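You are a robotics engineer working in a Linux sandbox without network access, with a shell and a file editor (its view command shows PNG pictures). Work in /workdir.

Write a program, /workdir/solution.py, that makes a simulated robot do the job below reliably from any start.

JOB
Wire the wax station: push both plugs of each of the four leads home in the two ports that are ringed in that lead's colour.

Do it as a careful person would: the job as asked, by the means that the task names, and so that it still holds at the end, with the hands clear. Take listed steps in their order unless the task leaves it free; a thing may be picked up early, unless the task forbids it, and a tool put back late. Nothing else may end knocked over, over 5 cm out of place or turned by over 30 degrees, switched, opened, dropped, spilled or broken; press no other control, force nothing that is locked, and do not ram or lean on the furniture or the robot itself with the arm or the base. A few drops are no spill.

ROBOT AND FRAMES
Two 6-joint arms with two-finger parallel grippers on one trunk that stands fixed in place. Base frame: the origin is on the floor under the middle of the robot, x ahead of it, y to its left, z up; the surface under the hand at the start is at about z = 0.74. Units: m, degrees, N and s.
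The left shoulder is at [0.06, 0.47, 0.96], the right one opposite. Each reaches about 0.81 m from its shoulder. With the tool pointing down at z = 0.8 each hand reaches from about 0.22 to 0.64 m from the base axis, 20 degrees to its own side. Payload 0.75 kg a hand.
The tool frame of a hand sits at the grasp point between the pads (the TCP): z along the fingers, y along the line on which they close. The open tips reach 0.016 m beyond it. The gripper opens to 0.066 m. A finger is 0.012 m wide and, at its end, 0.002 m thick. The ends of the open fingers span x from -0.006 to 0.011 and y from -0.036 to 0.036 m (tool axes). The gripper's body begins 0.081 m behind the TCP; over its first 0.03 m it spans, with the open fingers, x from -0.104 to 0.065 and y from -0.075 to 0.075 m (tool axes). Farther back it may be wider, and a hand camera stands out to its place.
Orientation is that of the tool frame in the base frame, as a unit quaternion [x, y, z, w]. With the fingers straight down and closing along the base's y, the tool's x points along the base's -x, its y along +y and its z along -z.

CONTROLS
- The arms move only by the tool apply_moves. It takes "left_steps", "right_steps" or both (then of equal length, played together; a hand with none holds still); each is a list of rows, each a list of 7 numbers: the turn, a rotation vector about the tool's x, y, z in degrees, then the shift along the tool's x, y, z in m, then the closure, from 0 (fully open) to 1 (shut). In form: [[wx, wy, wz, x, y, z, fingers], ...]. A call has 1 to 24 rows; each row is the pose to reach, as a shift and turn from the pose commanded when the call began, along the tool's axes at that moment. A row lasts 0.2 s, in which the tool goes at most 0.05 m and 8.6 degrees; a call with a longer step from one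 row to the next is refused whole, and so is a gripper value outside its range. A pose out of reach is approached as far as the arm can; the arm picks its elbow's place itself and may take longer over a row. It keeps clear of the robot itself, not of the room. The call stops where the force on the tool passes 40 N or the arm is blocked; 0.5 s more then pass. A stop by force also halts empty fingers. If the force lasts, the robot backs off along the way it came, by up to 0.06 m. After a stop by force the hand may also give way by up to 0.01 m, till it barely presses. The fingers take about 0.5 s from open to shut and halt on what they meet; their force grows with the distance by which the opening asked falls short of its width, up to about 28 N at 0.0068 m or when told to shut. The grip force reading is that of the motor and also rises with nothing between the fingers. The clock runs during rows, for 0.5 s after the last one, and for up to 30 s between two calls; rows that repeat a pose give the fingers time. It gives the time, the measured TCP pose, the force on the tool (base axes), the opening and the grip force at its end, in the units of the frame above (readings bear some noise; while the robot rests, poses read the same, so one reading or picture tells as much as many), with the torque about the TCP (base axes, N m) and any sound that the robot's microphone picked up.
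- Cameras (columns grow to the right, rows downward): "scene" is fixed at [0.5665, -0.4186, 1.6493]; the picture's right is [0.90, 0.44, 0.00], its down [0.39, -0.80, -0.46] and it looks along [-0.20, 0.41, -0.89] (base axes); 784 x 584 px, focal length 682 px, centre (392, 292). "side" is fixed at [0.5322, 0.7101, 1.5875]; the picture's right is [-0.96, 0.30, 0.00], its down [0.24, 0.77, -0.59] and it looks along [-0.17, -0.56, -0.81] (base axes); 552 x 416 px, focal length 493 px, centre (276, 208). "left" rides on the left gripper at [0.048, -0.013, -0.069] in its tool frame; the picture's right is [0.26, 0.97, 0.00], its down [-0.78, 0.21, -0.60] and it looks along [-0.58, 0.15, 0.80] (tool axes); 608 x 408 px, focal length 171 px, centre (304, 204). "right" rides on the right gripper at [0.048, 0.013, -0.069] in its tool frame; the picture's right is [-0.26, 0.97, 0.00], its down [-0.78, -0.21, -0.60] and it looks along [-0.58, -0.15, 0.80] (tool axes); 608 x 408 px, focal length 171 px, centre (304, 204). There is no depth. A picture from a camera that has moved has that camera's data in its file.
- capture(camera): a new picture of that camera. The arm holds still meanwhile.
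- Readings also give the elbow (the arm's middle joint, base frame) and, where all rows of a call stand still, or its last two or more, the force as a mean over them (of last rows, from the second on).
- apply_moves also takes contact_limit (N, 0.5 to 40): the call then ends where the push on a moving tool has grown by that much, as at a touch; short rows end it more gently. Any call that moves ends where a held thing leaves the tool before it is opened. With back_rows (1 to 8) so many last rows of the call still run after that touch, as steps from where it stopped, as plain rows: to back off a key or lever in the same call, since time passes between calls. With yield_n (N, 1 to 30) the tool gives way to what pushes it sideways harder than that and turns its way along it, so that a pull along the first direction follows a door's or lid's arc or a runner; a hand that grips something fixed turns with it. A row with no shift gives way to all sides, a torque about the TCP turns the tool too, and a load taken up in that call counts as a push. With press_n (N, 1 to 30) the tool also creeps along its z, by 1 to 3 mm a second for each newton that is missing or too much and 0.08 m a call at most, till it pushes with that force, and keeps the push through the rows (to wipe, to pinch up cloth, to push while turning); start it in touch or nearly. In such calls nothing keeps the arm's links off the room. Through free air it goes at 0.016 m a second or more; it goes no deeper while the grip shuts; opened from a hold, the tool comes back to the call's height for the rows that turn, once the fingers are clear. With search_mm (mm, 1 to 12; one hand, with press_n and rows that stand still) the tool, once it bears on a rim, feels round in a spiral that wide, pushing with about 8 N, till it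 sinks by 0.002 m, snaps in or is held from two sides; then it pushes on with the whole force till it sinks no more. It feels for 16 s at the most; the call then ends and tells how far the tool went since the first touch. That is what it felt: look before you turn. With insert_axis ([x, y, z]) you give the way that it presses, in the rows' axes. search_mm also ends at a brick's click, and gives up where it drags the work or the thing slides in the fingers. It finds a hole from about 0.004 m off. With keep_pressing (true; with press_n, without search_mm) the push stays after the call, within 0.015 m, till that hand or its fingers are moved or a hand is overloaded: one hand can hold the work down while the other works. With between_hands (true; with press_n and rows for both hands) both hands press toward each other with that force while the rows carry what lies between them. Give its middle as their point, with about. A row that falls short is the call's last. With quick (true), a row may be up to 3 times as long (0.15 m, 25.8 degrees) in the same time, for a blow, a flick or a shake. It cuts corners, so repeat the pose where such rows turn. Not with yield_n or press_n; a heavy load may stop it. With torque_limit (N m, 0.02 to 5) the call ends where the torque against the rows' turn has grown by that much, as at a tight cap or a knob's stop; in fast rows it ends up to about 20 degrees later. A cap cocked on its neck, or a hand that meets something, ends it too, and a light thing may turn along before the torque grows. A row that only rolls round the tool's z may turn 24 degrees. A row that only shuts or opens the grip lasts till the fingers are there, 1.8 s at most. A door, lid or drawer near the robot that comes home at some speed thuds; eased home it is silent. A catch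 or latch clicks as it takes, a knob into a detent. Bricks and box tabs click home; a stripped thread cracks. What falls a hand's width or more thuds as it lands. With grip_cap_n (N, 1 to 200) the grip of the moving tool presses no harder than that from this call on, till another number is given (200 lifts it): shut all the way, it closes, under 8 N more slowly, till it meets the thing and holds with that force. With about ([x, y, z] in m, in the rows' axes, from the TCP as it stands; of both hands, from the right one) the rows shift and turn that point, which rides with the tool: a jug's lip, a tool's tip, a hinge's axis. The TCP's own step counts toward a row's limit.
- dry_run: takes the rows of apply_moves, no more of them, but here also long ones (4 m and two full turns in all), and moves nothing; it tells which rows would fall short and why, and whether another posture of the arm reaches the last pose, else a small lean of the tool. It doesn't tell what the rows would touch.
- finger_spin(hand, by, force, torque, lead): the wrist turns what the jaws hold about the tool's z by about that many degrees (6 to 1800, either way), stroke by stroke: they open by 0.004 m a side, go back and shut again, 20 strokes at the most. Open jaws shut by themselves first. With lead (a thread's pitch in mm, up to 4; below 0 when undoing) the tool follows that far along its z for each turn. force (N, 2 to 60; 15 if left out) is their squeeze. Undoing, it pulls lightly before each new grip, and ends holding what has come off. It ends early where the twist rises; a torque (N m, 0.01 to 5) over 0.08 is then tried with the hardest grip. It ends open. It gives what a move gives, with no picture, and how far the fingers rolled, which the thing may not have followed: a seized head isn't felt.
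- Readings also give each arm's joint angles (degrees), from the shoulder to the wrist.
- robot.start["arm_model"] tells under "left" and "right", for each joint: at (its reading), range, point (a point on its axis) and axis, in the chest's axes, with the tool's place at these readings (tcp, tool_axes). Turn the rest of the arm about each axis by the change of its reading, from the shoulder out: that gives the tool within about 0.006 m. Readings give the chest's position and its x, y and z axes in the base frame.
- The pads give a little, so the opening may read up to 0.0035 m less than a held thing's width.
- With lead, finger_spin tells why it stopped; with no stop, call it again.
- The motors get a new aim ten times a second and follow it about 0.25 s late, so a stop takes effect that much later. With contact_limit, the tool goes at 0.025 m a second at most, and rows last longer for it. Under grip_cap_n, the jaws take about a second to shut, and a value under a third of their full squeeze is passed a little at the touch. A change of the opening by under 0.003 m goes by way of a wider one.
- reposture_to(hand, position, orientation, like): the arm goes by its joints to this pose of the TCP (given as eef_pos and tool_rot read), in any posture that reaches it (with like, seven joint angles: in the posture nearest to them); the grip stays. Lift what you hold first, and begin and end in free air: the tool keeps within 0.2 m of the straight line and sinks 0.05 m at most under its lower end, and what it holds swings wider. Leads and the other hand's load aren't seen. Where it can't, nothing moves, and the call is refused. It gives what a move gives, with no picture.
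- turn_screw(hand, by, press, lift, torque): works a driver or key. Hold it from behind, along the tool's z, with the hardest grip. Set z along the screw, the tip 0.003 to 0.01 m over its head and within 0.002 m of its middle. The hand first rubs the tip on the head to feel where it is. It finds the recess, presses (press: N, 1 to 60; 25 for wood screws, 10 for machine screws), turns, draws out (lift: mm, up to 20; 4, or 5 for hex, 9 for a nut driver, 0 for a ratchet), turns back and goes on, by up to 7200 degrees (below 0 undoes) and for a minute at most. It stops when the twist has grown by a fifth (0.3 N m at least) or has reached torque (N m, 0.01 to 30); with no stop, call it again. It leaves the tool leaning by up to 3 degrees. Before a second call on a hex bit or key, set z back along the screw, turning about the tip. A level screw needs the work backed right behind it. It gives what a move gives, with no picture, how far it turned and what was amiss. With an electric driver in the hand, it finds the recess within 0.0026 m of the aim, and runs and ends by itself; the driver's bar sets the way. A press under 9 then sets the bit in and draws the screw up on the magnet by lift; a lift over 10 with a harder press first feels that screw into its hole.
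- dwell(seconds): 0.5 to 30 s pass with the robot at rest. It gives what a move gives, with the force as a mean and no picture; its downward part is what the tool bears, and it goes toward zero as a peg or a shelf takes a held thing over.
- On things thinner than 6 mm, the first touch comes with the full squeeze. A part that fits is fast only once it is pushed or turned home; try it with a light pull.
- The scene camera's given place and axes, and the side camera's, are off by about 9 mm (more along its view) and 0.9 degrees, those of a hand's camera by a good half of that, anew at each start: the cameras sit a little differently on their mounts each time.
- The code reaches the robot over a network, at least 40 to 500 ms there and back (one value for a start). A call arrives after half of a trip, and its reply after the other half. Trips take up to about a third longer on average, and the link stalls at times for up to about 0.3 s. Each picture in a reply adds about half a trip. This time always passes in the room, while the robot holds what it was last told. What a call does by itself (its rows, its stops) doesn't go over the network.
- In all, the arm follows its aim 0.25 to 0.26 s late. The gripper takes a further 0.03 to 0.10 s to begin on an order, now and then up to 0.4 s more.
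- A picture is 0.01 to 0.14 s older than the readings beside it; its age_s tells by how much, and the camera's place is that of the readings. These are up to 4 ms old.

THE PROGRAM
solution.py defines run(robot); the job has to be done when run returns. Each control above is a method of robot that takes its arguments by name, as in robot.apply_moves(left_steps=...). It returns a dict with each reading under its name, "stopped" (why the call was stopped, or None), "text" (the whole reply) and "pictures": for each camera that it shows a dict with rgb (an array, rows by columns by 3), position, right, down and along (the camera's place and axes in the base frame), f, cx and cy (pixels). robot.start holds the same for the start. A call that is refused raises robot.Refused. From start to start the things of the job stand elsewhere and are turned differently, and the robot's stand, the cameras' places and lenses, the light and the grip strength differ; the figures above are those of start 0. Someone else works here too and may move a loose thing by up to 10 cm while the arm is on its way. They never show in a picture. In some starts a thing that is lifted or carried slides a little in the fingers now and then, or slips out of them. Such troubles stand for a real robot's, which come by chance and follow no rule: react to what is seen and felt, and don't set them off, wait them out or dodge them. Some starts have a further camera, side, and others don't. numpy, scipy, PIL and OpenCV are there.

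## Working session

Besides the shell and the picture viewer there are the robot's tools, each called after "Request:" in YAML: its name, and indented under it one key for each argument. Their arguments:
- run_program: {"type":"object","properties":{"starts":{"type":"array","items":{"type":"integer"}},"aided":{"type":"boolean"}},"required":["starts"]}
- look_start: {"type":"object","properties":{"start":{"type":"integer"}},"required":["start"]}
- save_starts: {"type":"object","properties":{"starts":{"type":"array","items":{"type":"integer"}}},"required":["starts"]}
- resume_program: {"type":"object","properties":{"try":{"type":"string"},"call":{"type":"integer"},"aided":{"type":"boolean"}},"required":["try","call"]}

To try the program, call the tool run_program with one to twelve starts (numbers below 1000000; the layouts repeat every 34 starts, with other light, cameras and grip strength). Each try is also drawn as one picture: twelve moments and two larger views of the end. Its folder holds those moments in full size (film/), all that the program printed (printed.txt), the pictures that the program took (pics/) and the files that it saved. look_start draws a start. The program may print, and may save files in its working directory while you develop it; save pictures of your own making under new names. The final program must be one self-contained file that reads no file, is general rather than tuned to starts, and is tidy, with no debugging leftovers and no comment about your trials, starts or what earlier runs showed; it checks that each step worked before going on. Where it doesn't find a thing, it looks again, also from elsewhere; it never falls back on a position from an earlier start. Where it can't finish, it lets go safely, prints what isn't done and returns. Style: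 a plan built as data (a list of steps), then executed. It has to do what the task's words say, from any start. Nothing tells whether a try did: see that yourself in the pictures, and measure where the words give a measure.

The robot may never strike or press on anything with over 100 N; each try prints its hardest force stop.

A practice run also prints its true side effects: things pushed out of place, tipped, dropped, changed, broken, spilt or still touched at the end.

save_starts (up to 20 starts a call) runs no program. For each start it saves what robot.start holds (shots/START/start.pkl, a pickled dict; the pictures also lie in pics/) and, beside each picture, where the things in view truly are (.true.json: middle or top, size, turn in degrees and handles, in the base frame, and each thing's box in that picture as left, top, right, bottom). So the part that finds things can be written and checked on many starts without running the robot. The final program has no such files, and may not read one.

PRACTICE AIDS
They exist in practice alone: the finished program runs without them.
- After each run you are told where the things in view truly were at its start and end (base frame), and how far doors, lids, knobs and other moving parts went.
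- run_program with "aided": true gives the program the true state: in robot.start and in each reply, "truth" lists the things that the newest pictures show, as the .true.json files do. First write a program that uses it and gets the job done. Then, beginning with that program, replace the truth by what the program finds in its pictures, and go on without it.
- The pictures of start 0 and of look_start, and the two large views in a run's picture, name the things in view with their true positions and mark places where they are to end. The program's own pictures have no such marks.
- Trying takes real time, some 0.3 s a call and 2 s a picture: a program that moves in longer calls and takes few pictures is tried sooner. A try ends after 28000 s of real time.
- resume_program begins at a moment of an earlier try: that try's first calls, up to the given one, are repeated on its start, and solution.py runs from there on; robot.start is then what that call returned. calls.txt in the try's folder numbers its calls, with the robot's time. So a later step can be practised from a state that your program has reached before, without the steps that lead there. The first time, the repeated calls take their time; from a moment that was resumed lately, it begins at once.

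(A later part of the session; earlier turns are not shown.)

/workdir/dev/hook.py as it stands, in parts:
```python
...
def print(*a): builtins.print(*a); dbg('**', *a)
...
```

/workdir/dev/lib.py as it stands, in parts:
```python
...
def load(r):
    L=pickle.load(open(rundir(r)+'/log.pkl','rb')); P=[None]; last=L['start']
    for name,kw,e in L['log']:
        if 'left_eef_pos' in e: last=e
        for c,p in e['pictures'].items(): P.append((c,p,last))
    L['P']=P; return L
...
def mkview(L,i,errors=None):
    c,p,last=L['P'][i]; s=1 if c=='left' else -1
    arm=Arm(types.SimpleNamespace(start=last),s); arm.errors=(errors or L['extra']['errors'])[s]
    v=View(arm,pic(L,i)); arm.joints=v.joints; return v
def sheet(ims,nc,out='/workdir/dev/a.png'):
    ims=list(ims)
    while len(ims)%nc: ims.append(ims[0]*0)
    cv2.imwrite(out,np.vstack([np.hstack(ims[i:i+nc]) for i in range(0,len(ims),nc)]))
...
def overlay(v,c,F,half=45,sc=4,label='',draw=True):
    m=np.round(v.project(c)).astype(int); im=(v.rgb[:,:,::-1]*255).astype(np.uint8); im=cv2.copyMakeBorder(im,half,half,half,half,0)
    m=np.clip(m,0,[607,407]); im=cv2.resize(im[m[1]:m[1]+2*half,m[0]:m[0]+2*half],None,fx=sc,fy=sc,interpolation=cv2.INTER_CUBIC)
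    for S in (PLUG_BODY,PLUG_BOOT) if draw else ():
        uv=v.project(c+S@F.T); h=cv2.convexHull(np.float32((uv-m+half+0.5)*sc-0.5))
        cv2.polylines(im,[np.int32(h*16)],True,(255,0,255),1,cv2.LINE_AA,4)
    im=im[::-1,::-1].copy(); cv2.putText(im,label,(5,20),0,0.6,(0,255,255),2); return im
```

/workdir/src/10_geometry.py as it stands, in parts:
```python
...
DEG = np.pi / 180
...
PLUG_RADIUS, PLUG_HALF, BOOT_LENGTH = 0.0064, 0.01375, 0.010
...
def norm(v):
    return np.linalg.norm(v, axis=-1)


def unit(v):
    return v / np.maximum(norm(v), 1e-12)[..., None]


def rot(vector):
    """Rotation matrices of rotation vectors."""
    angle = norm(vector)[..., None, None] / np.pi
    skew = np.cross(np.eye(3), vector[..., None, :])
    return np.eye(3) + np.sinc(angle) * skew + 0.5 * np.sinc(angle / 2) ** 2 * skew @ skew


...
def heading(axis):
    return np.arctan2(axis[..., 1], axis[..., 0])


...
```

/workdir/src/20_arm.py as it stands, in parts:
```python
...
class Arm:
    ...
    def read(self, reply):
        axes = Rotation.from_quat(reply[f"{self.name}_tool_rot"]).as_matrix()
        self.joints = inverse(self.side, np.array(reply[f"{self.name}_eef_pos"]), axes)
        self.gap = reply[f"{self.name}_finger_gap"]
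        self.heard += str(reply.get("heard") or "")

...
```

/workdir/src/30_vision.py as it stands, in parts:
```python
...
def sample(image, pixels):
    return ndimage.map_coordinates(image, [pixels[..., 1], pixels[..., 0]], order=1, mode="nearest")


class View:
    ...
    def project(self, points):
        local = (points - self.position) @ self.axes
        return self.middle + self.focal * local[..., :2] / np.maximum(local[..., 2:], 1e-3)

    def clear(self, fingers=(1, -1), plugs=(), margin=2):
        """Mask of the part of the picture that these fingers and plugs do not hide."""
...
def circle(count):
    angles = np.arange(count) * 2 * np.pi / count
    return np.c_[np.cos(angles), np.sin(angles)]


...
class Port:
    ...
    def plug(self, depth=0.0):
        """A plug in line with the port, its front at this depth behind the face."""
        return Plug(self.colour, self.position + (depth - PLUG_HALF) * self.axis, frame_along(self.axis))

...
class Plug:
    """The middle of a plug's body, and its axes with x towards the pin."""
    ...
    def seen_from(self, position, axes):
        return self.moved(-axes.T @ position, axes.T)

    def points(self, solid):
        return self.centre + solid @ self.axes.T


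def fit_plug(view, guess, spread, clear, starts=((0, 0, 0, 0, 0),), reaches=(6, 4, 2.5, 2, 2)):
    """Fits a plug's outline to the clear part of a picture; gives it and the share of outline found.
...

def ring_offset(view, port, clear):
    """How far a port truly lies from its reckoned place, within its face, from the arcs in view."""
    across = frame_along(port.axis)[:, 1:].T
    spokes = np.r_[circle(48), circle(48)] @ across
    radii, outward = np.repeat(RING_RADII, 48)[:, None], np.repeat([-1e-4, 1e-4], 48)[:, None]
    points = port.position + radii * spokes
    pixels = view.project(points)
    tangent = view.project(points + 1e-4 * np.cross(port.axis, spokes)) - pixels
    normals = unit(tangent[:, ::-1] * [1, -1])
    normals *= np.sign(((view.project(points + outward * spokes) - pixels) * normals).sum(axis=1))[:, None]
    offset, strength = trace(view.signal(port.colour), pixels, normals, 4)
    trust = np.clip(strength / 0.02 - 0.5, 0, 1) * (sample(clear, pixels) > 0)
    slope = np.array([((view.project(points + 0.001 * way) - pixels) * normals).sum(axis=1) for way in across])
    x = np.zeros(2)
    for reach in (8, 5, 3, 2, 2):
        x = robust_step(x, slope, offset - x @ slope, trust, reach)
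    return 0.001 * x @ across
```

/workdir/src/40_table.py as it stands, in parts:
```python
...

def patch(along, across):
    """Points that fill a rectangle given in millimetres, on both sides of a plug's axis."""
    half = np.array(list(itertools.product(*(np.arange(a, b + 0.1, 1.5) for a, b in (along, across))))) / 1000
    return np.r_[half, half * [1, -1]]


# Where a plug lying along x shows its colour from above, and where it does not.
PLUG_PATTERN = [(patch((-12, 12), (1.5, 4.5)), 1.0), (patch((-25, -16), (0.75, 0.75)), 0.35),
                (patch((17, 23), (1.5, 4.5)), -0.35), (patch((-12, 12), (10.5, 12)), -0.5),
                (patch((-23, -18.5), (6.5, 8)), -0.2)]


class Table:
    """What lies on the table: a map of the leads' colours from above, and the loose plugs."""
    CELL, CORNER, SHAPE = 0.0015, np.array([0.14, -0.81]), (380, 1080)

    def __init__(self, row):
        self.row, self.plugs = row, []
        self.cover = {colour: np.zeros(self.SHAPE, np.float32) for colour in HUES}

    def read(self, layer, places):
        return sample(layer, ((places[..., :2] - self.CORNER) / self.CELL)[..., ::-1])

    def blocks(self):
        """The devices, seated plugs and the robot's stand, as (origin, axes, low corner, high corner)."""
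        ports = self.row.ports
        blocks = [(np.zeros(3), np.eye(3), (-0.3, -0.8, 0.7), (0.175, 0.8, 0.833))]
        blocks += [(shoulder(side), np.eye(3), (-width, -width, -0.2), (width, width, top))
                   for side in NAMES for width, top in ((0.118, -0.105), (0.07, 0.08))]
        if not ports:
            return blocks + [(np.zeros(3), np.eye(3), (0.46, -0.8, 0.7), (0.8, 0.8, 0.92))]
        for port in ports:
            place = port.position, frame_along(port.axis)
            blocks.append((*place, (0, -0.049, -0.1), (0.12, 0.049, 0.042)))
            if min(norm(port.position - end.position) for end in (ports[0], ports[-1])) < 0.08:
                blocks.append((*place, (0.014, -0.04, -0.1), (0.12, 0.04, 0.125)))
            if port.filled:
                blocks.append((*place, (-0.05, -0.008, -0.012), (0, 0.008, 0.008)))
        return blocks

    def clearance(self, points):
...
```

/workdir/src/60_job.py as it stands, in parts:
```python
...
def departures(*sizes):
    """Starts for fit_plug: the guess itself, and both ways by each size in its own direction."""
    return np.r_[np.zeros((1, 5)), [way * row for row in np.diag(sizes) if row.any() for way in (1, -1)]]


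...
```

View /workdir/dev/a.png

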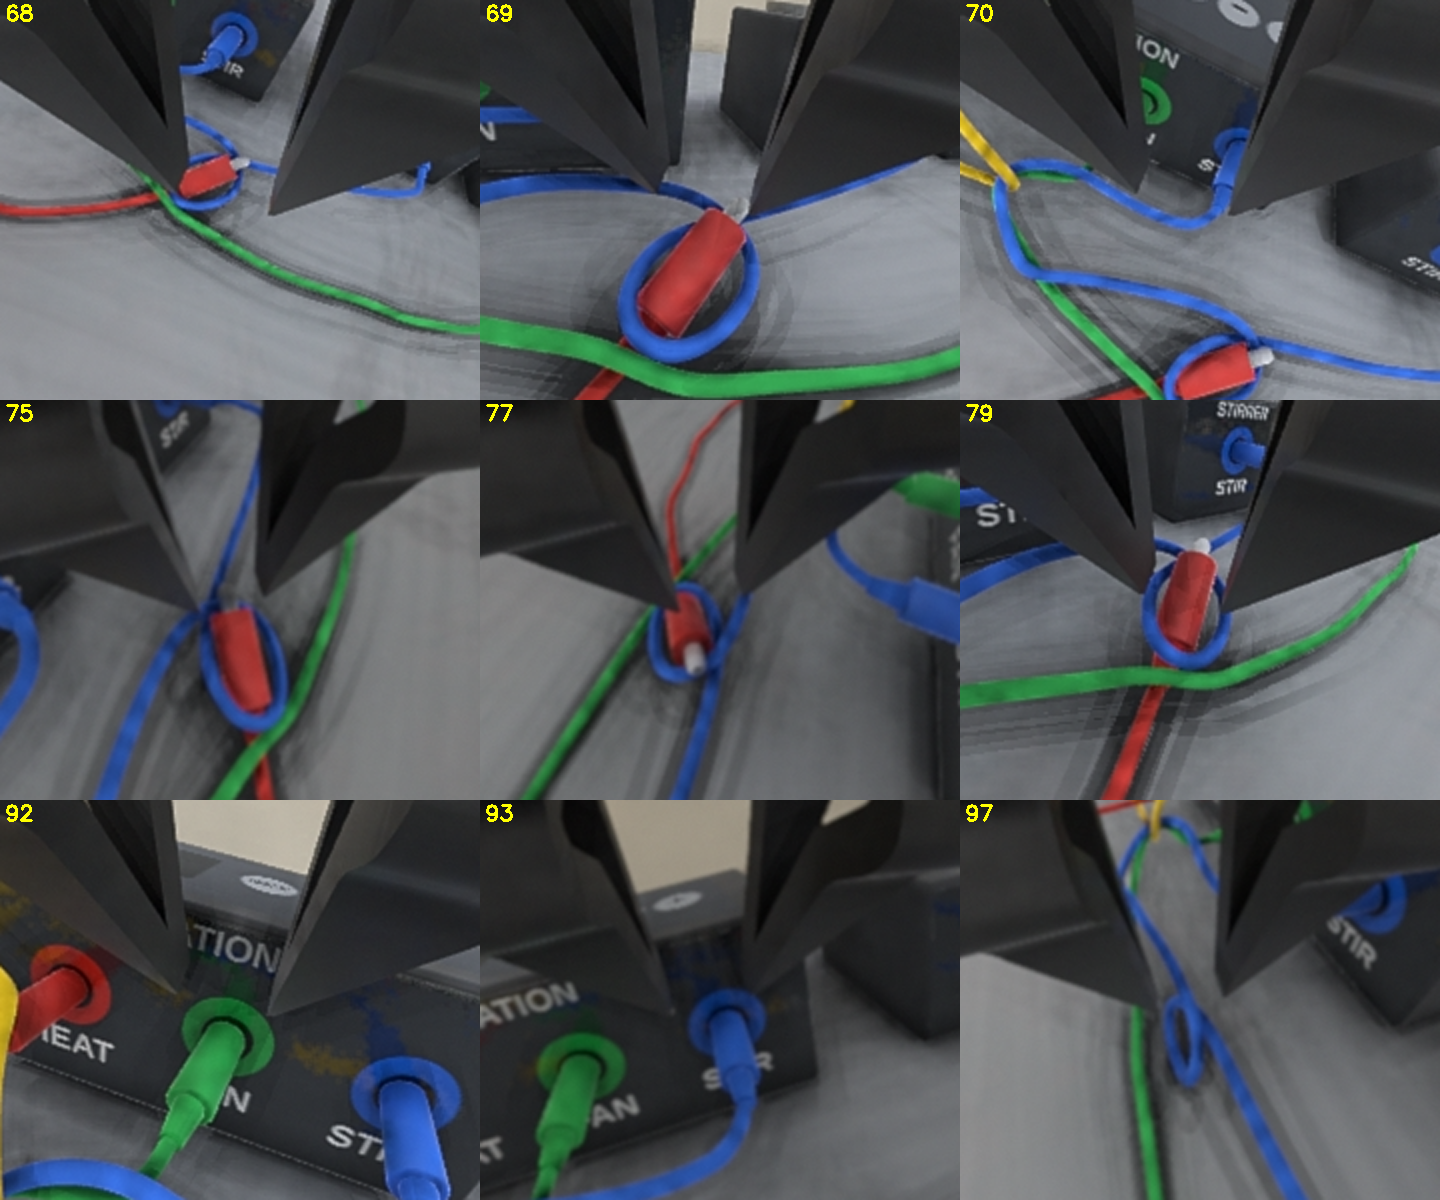

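```bash
cd /workdir; cat > dev/v2.py <<'E'
exec(open('/workdir/dev/lib.py').read())
L=load('014_start1'); ims=[]
np.set_printoptions(precision=1)
def fill(v,pl):
    pts=pl.points(np.array([[x,0,0]+r*d for x in np.linspace(-.011,.008,8) for r in (.002,.004) for d in np.c_[np.zeros(6),circle(6)]]))
    return sample(np.float32(v.masks[pl.colour]),v.project(pts)).mean()
for i in (54,69,75,79,93,97):
    s,err=L['views'][i]; v=mkview(L,i,{s:err})
    f=[f for f in L['fits'] if f['pic']==i and f['multi']][0]
    g=Plug(f['colour'],*f['guess']); res=[]
    sp=(0.004,0.001,0.0007,0.08,0.08) if i==93 else (0.006,0.006,0.004,0.2,0.2)
    for st in departures(0.006,0.005,0.005,15*DEG,12*DEG) if i!=93 else departures(0.004,0,0,5*DEG,5*DEG):
        pl,sh=fit_plug(v,g,sp,v.clear(),[st])
        d=pl.seen_from(g.centre,g.axes); res.append((sh,pl,f"{i} -> {d.centre*1000} pitch {np.arcsin(d.axes[2,0])/DEG:.1f} yaw {heading(d.axes[:,0])/DEG:.1f} share {sh:.2f} fill {fill(v,pl):.2f} oldfill {fill(v,Plug(g.colour,*f['fit'])):.2f}"))
    res.sort(key=lambda r:-r[0])
    for r in res[:2]: print(r[2])
    ims+=[overlay(v,*f['fit'],label=f'{i} old'),overlay(v,res[0][1].centre,res[0][1].axes,label=f'{i} new')]
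sheet(ims,4)
E
python3 dev/v2.py
```

```text
54 -> [-1.8  0.9  2.5] pitch -14.3 yaw -2.7 share 0.68 fill 1.00 oldfill 0.95
54 -> [ 1.8  2.6 -1.6] pitch -6.2 yaw -4.3 share 0.59 fill 0.99 oldfill 0.95
69 -> [ 0.6 -1.8  9.2] pitch -4.6 yaw -6.0 share 0.50 fill 1.00 oldfill 1.00
69 -> [-6.3 -0.2  4.1] pitch -7.3 yaw -11.5 share 0.43 fill 1.00 oldfill 1.00
75 -> [-1.7  1.3 -0.6] pitch -0.1 yaw -3.7 share 0.32 fill 0.91 oldfill 0.79
75 -> [0.2 1.2 0.3] pitch 1.2 yaw -4.7 share 0.28 fill 0.79 oldfill 0.79
79 -> [ 3.7 -1.   3.8] pitch 2.8 yaw 1.1 share 0.31 fill 0.63 oldfill 0.54
79 -> [ 3.8 -1.2  3. ] pitch 1.9 yaw 3.1 share 0.30 fill 0.62 oldfill 0.54
93 -> [0.1 1.5 0.1] pitch -0.9 yaw -5.2 share 0.57 fill 1.00 oldfill 1.00
93 -> [0.1 1.5 0.1] pitch -0.9 yaw -5.2 share 0.57 fill 1.00 oldfill 1.00
97 -> [-2.1 -0.5 -0.8] pitch -0.4 yaw -7.7 share 0.41 fill 0.62 oldfill 0.63
97 -> [-4.8  0.1  1.2] pitch -3.9 yaw -8.6 share 0.38 fill 0.64 oldfill 0.63
```

View /workdir/dev/a.png

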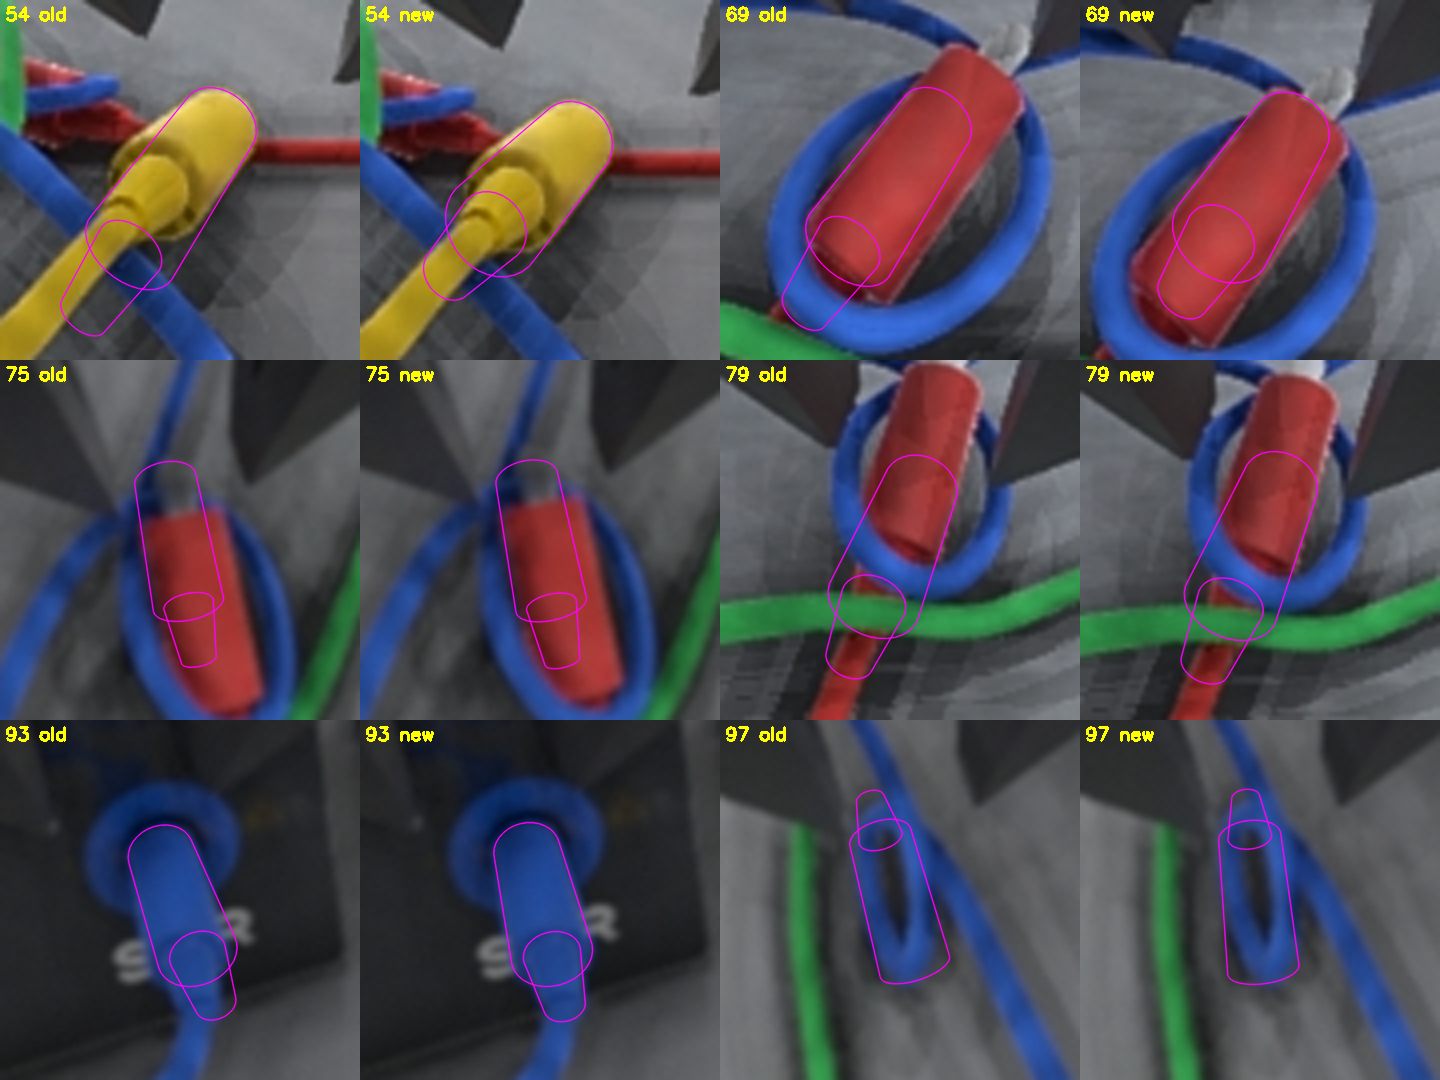

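```bash
cd /workdir; python3 - <<'E'
def sub(f,a,b):
    s=open(f).read(); assert s.count(a)==1,(f,a,s.count(a)); open(f,'w').write(s.replace(a,b))
sub('src/40_table.py','''def patch(along, across):
    """Points that fill a rectangle given in millimetres, on both sides of a plug's axis."""
    half = np.array(list(itertools.product(*(np.arange(a, b + 0.1, 1.5) for a, b in (along, across))))) / 1000
    return np.r_[half, half * [1, -1]]


''','')
sub('src/30_vision.py','''def ring_offset(view, port, clear):''','''def patch(along, across):
    """Points that fill a rectangle given in millimetres, on both sides of a plug's axis."""
    half = np.array(list(itertools.product(*(np.arange(a, b + 0.1, 1.5) for a, b in (along, across))))) / 1000
    return np.r_[half, half * [1, -1]]


def colour_share(view, layer, plug, points):
    """Mean of a layer of the picture over points along and beside a plug's axis, as it faces the camera."""
    axis, ray = plug.axes[..., 0], unit(plug.centre - view.position)
    side = np.cross(axis, ray)
    cap = PLUG_RADIUS * abs((axis * ray).sum(axis=-1)) / np.maximum(norm(side), 0.3)
    along = points[:, 0] + cap[..., None] * np.clip(points[:, 0] / PLUG_HALF, -1, 1) * 0.75
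    places = plug.centre[..., None, :] + along[..., None] * axis[..., None, :] + points[:, 1:] * unit(side)[..., None, :]
    return sample(layer, view.project(places)).mean(axis=-1)


PLUG_FILL = patch((-12, 12), (0.75, 5.25))[::2]
PLUG_SURROUND = [(patch((-12, 12), (7.5, 9))[::2], 0.8), (patch((16, 19), (1.5, 4.5)), 0.4),
                 (patch((-20, -15.5), (5.5, 7)), 0.3)]


def fill(view, plug):
    return colour_share(view, np.float32(view.masks[plug.colour]), plug, PLUG_FILL)


def fit_raised_plug(view, guess, clear):
    """Like fit_plug, for a plug that may rest on other leads: it first tries poses far and wide."""
    own = cv2.blur(np.float32(view.masks[guess.colour]), (3, 3))
    body = np.maximum(own, 0.6 * np.max([1 - clear, *view.masks.values()], axis=0))
    random, size = np.random.default_rng(0), np.array([0.008, 0.008, 0.008, 0.3, 0.25])
    best, results = np.array([[0, 0, 0.008, 0, 0]]), []
    for count, shrink in ((3000, 1), (1500, 0.3), (1500, 0.12)):
        x = best[np.arange(count) % len(best)] + shrink * size * random.standard_normal((count, 5))
        x[:, 2] = np.maximum(x[:, 2], PLUG_HALF * abs(x[:, 3]) - 0.001)
        plugs = Plug(guess.colour, guess.centre + x[:, :3] @ guess.axes.T, guess.axes @ rot(np.c_[0 * x[:, 0], x[:, 3:]]))
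        score = colour_share(view, body, plugs, PLUG_FILL) + 0.2 * colour_share(view, body, plugs, patch((-22, -16), (1, 1)))
        score -= sum(weight * colour_share(view, own, plugs, points) for points, weight in PLUG_SURROUND)
        order = np.argsort(-score)[:30]
        best = x[order]
    for k in order[::5]:
        start = Plug(guess.colour, plugs.centre[k], plugs.axes[k])
        results.append(fit_plug(view, start, (0.003, 0.003, 0.003, 0.12, 0.1), clear, reaches=(4, 2.5, 2)))
    return max(results, key=lambda result: result[1])


def ring_offset(view, port, clear):''')
E
cat > dev/v2.py <<'E'
exec(open('/workdir/dev/lib.py').read())
import time
L=load(sys.argv[1]); ims=[]
np.set_printoptions(precision=1)
for i in map(int,sys.argv[2:]):
    s,err=L['views'][i]; v=mkview(L,i,{s:err})
    f=[f for f in L['fits'] if f['pic']==i and f['multi']][0]
    g=Plug(f['colour'],*f['guess']); t=time.time()
    pl,sh=fit_raised_plug(v,g,v.clear())
    print(f"{i} -> {pl.centre*1000} pitch {np.arcsin(pl.axes[2,0])/DEG:.1f} yaw {heading(pl.axes[:,0])/DEG:.1f} share {sh:.2f} (old {f['share']:.2f} {f['fit'][0]*1000}) fill {fill(v,pl):.2f} t {time.time()-t:.1f}")
    ims+=[overlay(v,pl.centre,pl.axes,label=f'{i} new',sc=3)]
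sheet(ims,5)
E
python3 dev/v2.py 014_start1 54 69 75 77 79 81 97 99 104 108 110 17 25 57 119
```

```text
54 -> [345.2 -63.3 750. ] pitch -23.2 yaw -128.8 share 0.97 (old 0.50 [346.9 -65.3 745.6]) fill 0.99 t 0.6
69 -> [426.  -55.8 759.6] pitch 8.4 yaw -45.1 share 0.74 (old 0.39 [438.3 -56.1 744.3]) fill 1.00 t 0.4
75 -> [425.2 -54.9 765.1] pitch -24.8 yaw -57.1 share 0.60 (old 0.29 [436.1 -72.  744.3]) fill 1.00 t 0.4
77 -> [426.3 -55.1 765.7] pitch 33.5 yaw -56.1 share 0.75 (old 0.43 [423.  -46.4 744.9]) fill 0.79 t 0.3
79 -> [424.5 -54.  760.6] pitch 16.4 yaw -53.4 share 0.80 (old 0.25 [425.6 -52.7 745.5]) fill 0.94 t 0.3
81 -> [424.5 -52.3 760.8] pitch 30.4 yaw -56.0 share 0.75 (old 0.27 [426.3 -55.2 745.1]) fill 0.88 t 0.3
97 -> [431.8 -60.4 773.3] pitch 22.8 yaw -96.2 share 0.45 (old 0.37 [433.9 -48.8 744.6]) fill 0.78 t 0.3
99 -> [442.8 -57.2 764.2] pitch -11.4 yaw -76.3 share 0.45 (old 0.39 [433.3 -56.9 745.3]) fill 0.75 t 0.2
104 -> [446.7 -71.7 754.2] pitch -1.3 yaw -95.2 share 0.33 (old 0.35 [435.  -67.8 744.1]) fill 0.79 t 0.3
108 -> [428.8 -51.9 749.4] pitch 27.4 yaw -101.9 share 0.28 (old 0.26 [433.5 -54.8 744.4]) fill 0.64 t 0.3
110 -> [449.3 -79.2 754.7] pitch 1.2 yaw -78.1 share 0.43 (old 0.39 [433.1 -58.  745.3]) fill 0.84 t 0.3
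17 -> [ 460.9 -344.8  751.4] pitch -11.5 yaw -93.0 share 0.87 (old 0.98 [ 461.3 -351.1  744.6]) fill 1.00 t 0.3
25 -> [431.  431.6 747.7] pitch -1.6 yaw 92.5 share 0.97 (old 0.97 [430.8 433.4 746. ]) fill 1.00 t 0.3
57 -> [408.6 117.5 747.9] pitch 4.3 yaw -114.0 share 0.96 (old 0.96 [408.2 116.  746.8]) fill 1.00 t 0.3
119 -> [ 368.7 -207.7  747.9] pitch -7.0 yaw -125.1 share 0.92 (old 0.88 [ 366.5 -209.1  745.1]) fill 1.00 t 0.3
```

View /workdir/dev/a.png

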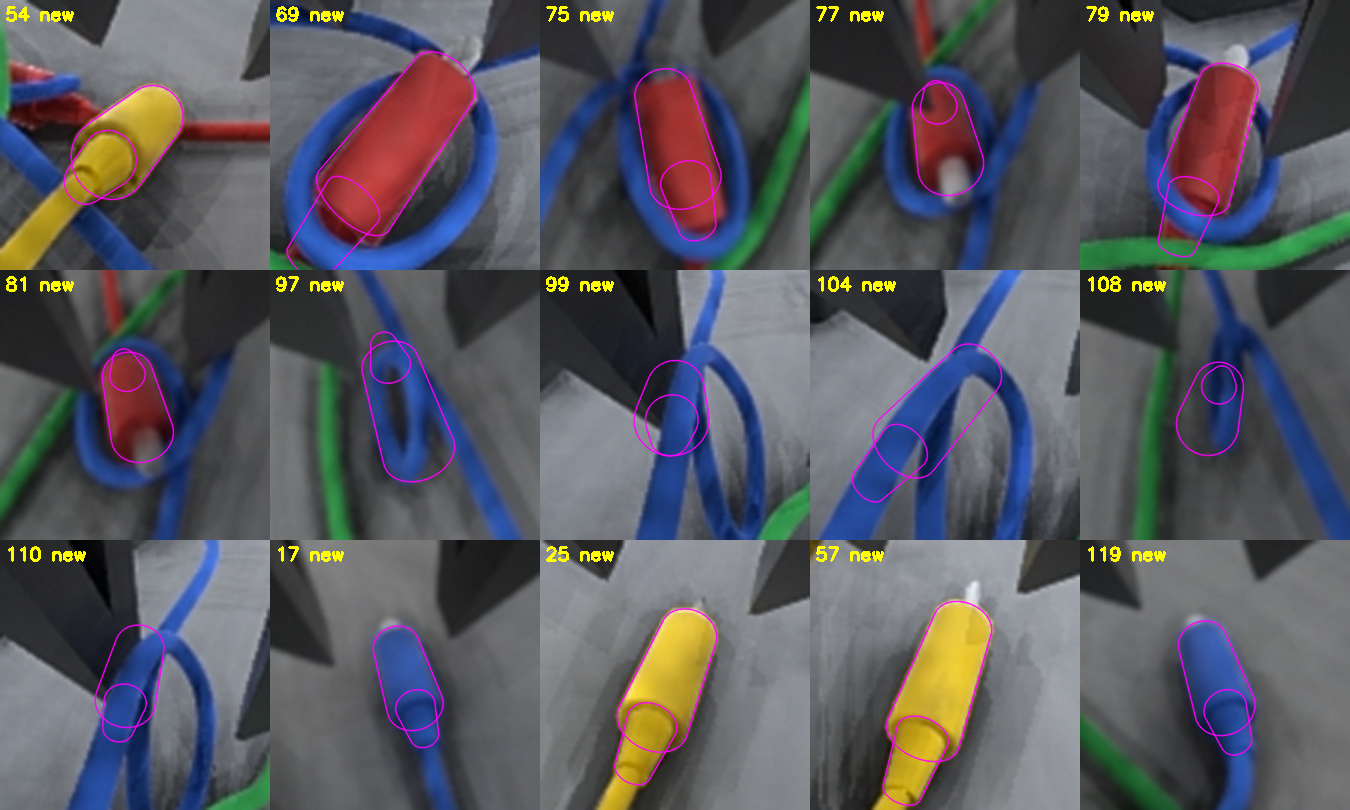

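```bash
cd /workdir && wc -l src/*.py && cat src/10_geometry.py src/20_arm.py
```

```text
  154 src/10_geometry.py
  130 src/20_arm.py
  381 src/30_vision.py
  100 src/40_table.py
  197 src/50_planning.py
  363 src/60_job.py
 1325 total
"""Wires the wax station: puts both plugs of each lead into the two ports ringed in its colour.

The hand cameras first survey the ports; the rings serve as the target on which both arms and both
cameras are calibrated.  Then, plug by plug, the table is scanned, a list of steps is planned, and
the steps are carried out and checked.  Lengths are in metres, angles in radians.
"""
import itertools
from collections import Counter
from dataclasses import dataclass, field, replace

import cv2
import numpy as np
from scipy import ndimage
from scipy.optimize import least_squares
from scipy.spatial.transform import Rotation

X, Y, Z = np.eye(3)
DEG = np.pi / 180

# The arms: +1 stands for the left one, -1 for the right one.
NAMES = {1: "left", -1: "right"}
UPPER_ARM, FOREARM, HAND = np.array([0.05955, 0.0, 0.3]), 0.3, 0.1997
JOINT_MIN = np.array([-170, -98, 20, -120, 10, -171]) * DEG
JOINT_MAX = np.array([170, 66, 170, 120, 120, 171]) * DEG
JOINT_PLAY = np.array([0.37, 0.76, 0.6, 0.35, 0.3, 0.45]) * DEG
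JOINT_STIFFNESS = np.array([85, 220, 240, 60, 130, 30.0])
FULL_GAP, OPEN_GAP = 0.066, 0.024

# The things of the job.
HUES = {"red": (-14, 16), "yellow": (38, 64), "green": (112, 155), "blue": (210, 232)}
TINTS = {"red": (1, -0.5, -0.5), "yellow": (0.5, 0.5, -1), "green": (-0.5, 1, -0.5), "blue": (-1, 0, 1)}
RING_RADII = np.array([0.0089, 0.0147])
PORT_HEIGHT = 0.0455
PLUG_RADIUS, PLUG_HALF, BOOT_LENGTH = 0.0064, 0.01375, 0.010
PINS = {"red": 0.009, "yellow": 0.0127, "green": 0.009, "blue": 0.009}


class Setback(Exception):
    """A step did not turn out as planned."""


# ---------------------------------------------------------------- geometry

def norm(v):
    return np.linalg.norm(v, axis=-1)


def unit(v):
    return v / np.maximum(norm(v), 1e-12)[..., None]


def rot(vector):
    """Rotation matrices of rotation vectors."""
    angle = norm(vector)[..., None, None] / np.pi
    skew = np.cross(np.eye(3), vector[..., None, :])
    return np.eye(3) + np.sinc(angle) * skew + 0.5 * np.sinc(angle / 2) ** 2 * skew @ skew


def about(axis, angle):
    return rot(np.asarray(angle, float)[..., None] * axis)


def apply(matrix, vector):
    return np.einsum("...ij,...j->...i", matrix, vector)


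def transposed(matrix):
    return np.swapaxes(matrix, -1, -2)


def heading(axis):
    return np.arctan2(axis[..., 1], axis[..., 0])


def frame_along(axis):
    """Level axes with x heading like the given one."""
    return about(Z, heading(axis))


def attitude(yaw, tilt, roll=0.0):
    """Tool axes with the fingers down, tilted forward along the heading and rolled about it."""
    return about(Z, yaw) @ about(X, roll) @ about(Y, np.pi - np.asarray(tilt))


def shoulder(side):
    return np.array([0.06, 0.47 * side, 0.96])


def forward(side, joints):
    """Position and axes of the tool at these joint angles."""
    q = np.moveaxis(joints, -1, 0)
    upper = about(Z, q[0]) @ about(Y, q[1])
    fore = upper @ about(Y, q[2])
    tool = fore @ about(Z, q[3]) @ about(Y, q[4]) @ about(Z, q[5])
    return shoulder(side) + upper @ UPPER_ARM + FOREARM * fore[..., 2] + HAND * tool[..., 2], tool


def inverse(side, position, axes):
    """Joint angles for a tool pose; NaN where it is out of reach."""
    wrist = position - HAND * axes[..., 2] - shoulder(side)
    upper, crank = norm(UPPER_ARM), np.arctan2(UPPER_ARM[0], UPPER_ARM[2])
    cosine = (norm(wrist) ** 2 - upper ** 2 - FOREARM ** 2) / (2 * upper * FOREARM)
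    bend = np.arccos(np.where(abs(cosine) <= 1, cosine, np.nan))
    waist = np.arctan2(wrist[..., 1], wrist[..., 0])
    lean = (np.arctan2(norm(wrist[..., :2]), wrist[..., 2])
            - np.arctan2(FOREARM * np.sin(bend), upper + FOREARM * np.cos(bend)))
    m = transposed(about(Z, waist) @ about(Y, lean + bend)) @ axes
    return np.stack([waist, lean - crank, bend + crank, np.arctan2(m[..., 1, 2], m[..., 0, 2]),
                     np.arccos(np.clip(m[..., 2, 2], -1, 1)), np.arctan2(m[..., 2, 1], -m[..., 2, 0])], axis=-1)


def joint_margin(joints):
    """Least distance of any joint from the ends of its working range; negative if out of reach."""
    return np.nan_to_num(np.minimum(joints - JOINT_MIN, JOINT_MAX - joints).min(axis=-1), nan=-1.0)


def camera_mount(side):
    """Position and axes (right, down, along) of a hand's camera in the tool frame."""
    along = unit(np.array([-0.577, 0.1528 * side, 0.8023]))
    right = unit(np.cross(along, Z))
    return np.array([0.0478, -0.0127 * side, -0.0695]), np.c_[right, np.cross(along, right), along]


def camera_pose(side, joints, errors):
    """True camera pose, given six joint offsets and six errors of the mount."""
    position, axes = forward(side, joints + errors[:6])
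    place, turn = camera_mount(side)
    return position + axes @ (place + errors[6:9]), axes @ rot(errors[9:]) @ turn


def finger_points(gap, side):
    """Points along the edges of one finger, in the tool frame."""
    sections = np.array([[0.016, -0.003, 0.0085, 0.0, 0.002], [0.0, -0.009, 0.0136, 0.0017, 0.009],
                         [-0.02, -0.0166, 0.02, 0.0038, 0.02], [-0.045, -0.026, 0.028, 0.0064, 0.027],
                         [-0.08, -0.02, 0.02, 0.01, 0.027]])
    levels = np.array([16, 8, 0, -10, -20, -32, -45, -57, -68, -80]) / 1000
    z, front, back, inner, outer = (np.interp(-levels, -sections[:, 0], column) for column in sections.T)
    return np.vstack([np.c_[x, side * (gap / 2 + y), z] for x in (front, back) for y in (inner, outer)])


def block_points(*spans):
    """Points along the edges of a block."""
    grid = np.array(list(itertools.product(*(np.linspace(a, b, int((b - a) / 0.025) + 2) for a, b in spans))))
    return grid[np.isclose(grid[..., None], spans).any(axis=-1).sum(axis=-1) >= 2]


PALM = np.vstack([block_points((-0.035, 0.025), (-0.076, 0.076), (-0.098, -0.078)),
                  block_points((0.04, 0.065), (-0.026, 0.026), (-0.092, -0.068)),
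                  block_points((-0.105, -0.055), (-0.032, 0.032), (-0.135, -0.095)),
                  block_points((-0.035, 0.02), (-0.03, 0.03), (-0.2, -0.13))])


def hand_points(gap):
    return np.vstack([finger_points(gap, 1), finger_points(gap, -1), PALM])


# ---------------------------------------------------------------- the arms

def strides(side, joints):
    """Size of each step of a joint path, as a share of what one row may cover."""
    positions, axes = forward(side, joints)
    turns = Rotation.from_matrix(transposed(axes[:-1]) @ axes[1:]).magnitude()
    return np.maximum(norm(np.diff(positions, axis=0)) / 0.05, turns / (8.6 * DEG)) + 1e-9


def resample(path, way, marks):
    return np.array([np.interp(marks, way, column) for column in path.T]).T


class Arm:
    """One arm, with its calibration and a model of its soft joints.

    Friction makes each joint trail its command by its play, against the sense of its last motion.
    What is left over is learned as the sag.
    """

    def __init__(self, robot, side):
        self.robot, self.side, self.name = robot, side, NAMES[side]
        self.errors = np.zeros(12)
        self.sense, self.sag = np.zeros(6), np.zeros(6)
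        self.closure, self.hold, self.heard = 0.0, None, ""
        self.read(robot.start)
        self.aim = self.joints

    def read(self, reply):
        axes = Rotation.from_quat(reply[f"{self.name}_tool_rot"]).as_matrix()
        self.joints = inverse(self.side, np.array(reply[f"{self.name}_eef_pos"]), axes)
        self.gap = reply[f"{self.name}_finger_gap"]
        self.heard += str(reply.get("heard") or "")

    def pose(self, joints=None):
        """True tool pose at these joint readings, or at the present ones."""
        return forward(self.side, (self.joints if joints is None else joints) + self.errors[:6])

    def solve(self, position, axes):
        """Joint readings at which the tool truly has this pose."""
        return inverse(self.side, position, axes) - self.errors[:6]

    def look(self):
        view = View(self, self.robot.capture(camera=self.name)["pictures"][self.name])
        self.joints = view.joints
        return view

    def send(self, aims, gap=None, may_stop=False):
        """Commands these joint angles in turn, while the fingers go to the gap."""
        if not np.isfinite(aims).all():
            raise Setback(f"out of the {self.name} arm's reach")
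        closure = self.closure if gap is None else 1 - gap / FULL_GAP
        path = np.vstack([self.aim, aims])
        way = np.r_[0, np.cumsum(np.ceil(strides(self.side, path) / 0.95))]
        path = resample(path, way, np.arange(1, way[-1] + 1))
        closures = np.interp(np.arange(1, len(path) + 1), [0, max(len(path) - 2, 1)], [self.closure, closure])
        for first in range(0, len(path), 24):
            part = slice(first, first + 24)
            origin, start = forward(self.side, self.aim)
            positions, axes = forward(self.side, path[part])
            turns = Rotation.from_matrix(start.T @ axes).as_rotvec(degrees=True)
            rows = np.c_[turns, (positions - origin) @ start, closures[part]]
            reply = self.robot.apply_moves(**{f"{self.name}_steps": rows.tolist()})
            self.read(reply)
            self.aim, self.closure = path[part][-1], closures[part][-1]
            if reply["stopped"]:
                self.aim, self.sag = self.joints, np.zeros(6)
                if may_stop:
                    return
                raise Setback(f"the {self.name} arm {reply['stopped']}")

    def follow(self, path, gap=None, pace=0.85, free=True):
        """Moves along a joint path, leading each joint by its play. In free air it learns the sag."""
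        path = np.vstack([self.joints, path])
        if not np.isfinite(path).all():
            raise Setback(f"out of the {self.name} arm's reach")
        way = np.r_[0, np.cumsum(strides(self.side, path))]
        speeds = np.r_[0.5, np.ones(max(int(way[-1] / pace - 0.7), 0)), 0.7, 0.35, 0.15, 0]
        aims, anchor = [], self.joints
        for joints in resample(path, way, way[-1] * np.cumsum(speeds) / speeds.sum()):
            moved = abs(joints - anchor) > 0.1 * DEG
            self.sense = np.where(moved, np.sign(joints - anchor), self.sense)
            anchor = np.where(moved, joints, anchor)
            aims.append(joints + self.sense * JOINT_PLAY + self.sag)
        self.send(aims, gap)
        if free:
            self.sag = self.sag + 0.6 * (path[-1] - self.joints)

    def rise(self, height, drift=0.0):
        """Moves up in the plane between the fingers, so that they pass what lies between them."""
        position, axes = self.pose()
        offset = height * unit(Z - axes[2, 1] * axes[:, 1]) + drift
        self.follow(self.solve(position + np.linspace(0, 1, 6)[1:, None] * offset, axes), pace=0.3, free=False)

    def senses(self, position, axes, onward):
        return np.sign(self.solve(position + 0.01 * onward, axes) - self.solve(position, axes))

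    def settle(self, position, axes, onward, within):
        """Comes to rest at a nearby pose, every joint already leaning the way the tool goes next."""
        goal, sense = self.solve(position, axes), self.senses(position, axes, onward)
        run_up = np.array([-0.5, -0.5, -0.3, -0.12, 0, 0, 0])[:, None] * DEG
        lean = np.array([-1, -1, 1, 1, 1, 1, 1])[:, None] * JOINT_PLAY
        for _ in range(3):
            aims = goal + sense * (run_up + lean) + self.sag
            self.send(np.vstack([(self.aim + aims[0]) / 2, aims]))
            self.sense, self.sag = sense, self.sag + 0.8 * (goal - self.joints)
            if norm(np.cross(position - self.pose()[0], onward)) < within:
                return

    def advance(self, position, axes, onward, force=0.0, rows=2):
        """Goes on to a pose and pushes there along onward, without drifting sideways; a stop ends the push."""
        goal = self.solve(position, axes)
        lever = (self.pose(goal + 1e-6 * np.eye(6))[0] - position) / 1e-6
        self.sense = self.senses(position, axes, onward)
        aim = goal + self.sag + self.sense * JOINT_PLAY * (0.7 if force else 1) + force * lever @ onward / JOINT_STIFFNESS
        shares = np.r_[np.linspace(0, 1, rows + 1)[1:], 1]
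        self.send(self.aim + shares[:, None] * (aim - self.aim), may_stop=force > 0)

    def creep(self, position, axes, onward):
        """Takes a short step through free air, and learns from how it ends."""
        self.advance(position, axes, onward)
        self.sag = self.sag + 0.5 * (self.solve(position, axes) - self.joints)

    def relax(self):
        self.send(np.tile(self.joints + self.sag, (2, 1)))

    def grip(self, gap):
        self.send(np.tile(self.aim, (3, 1)), gap)
```

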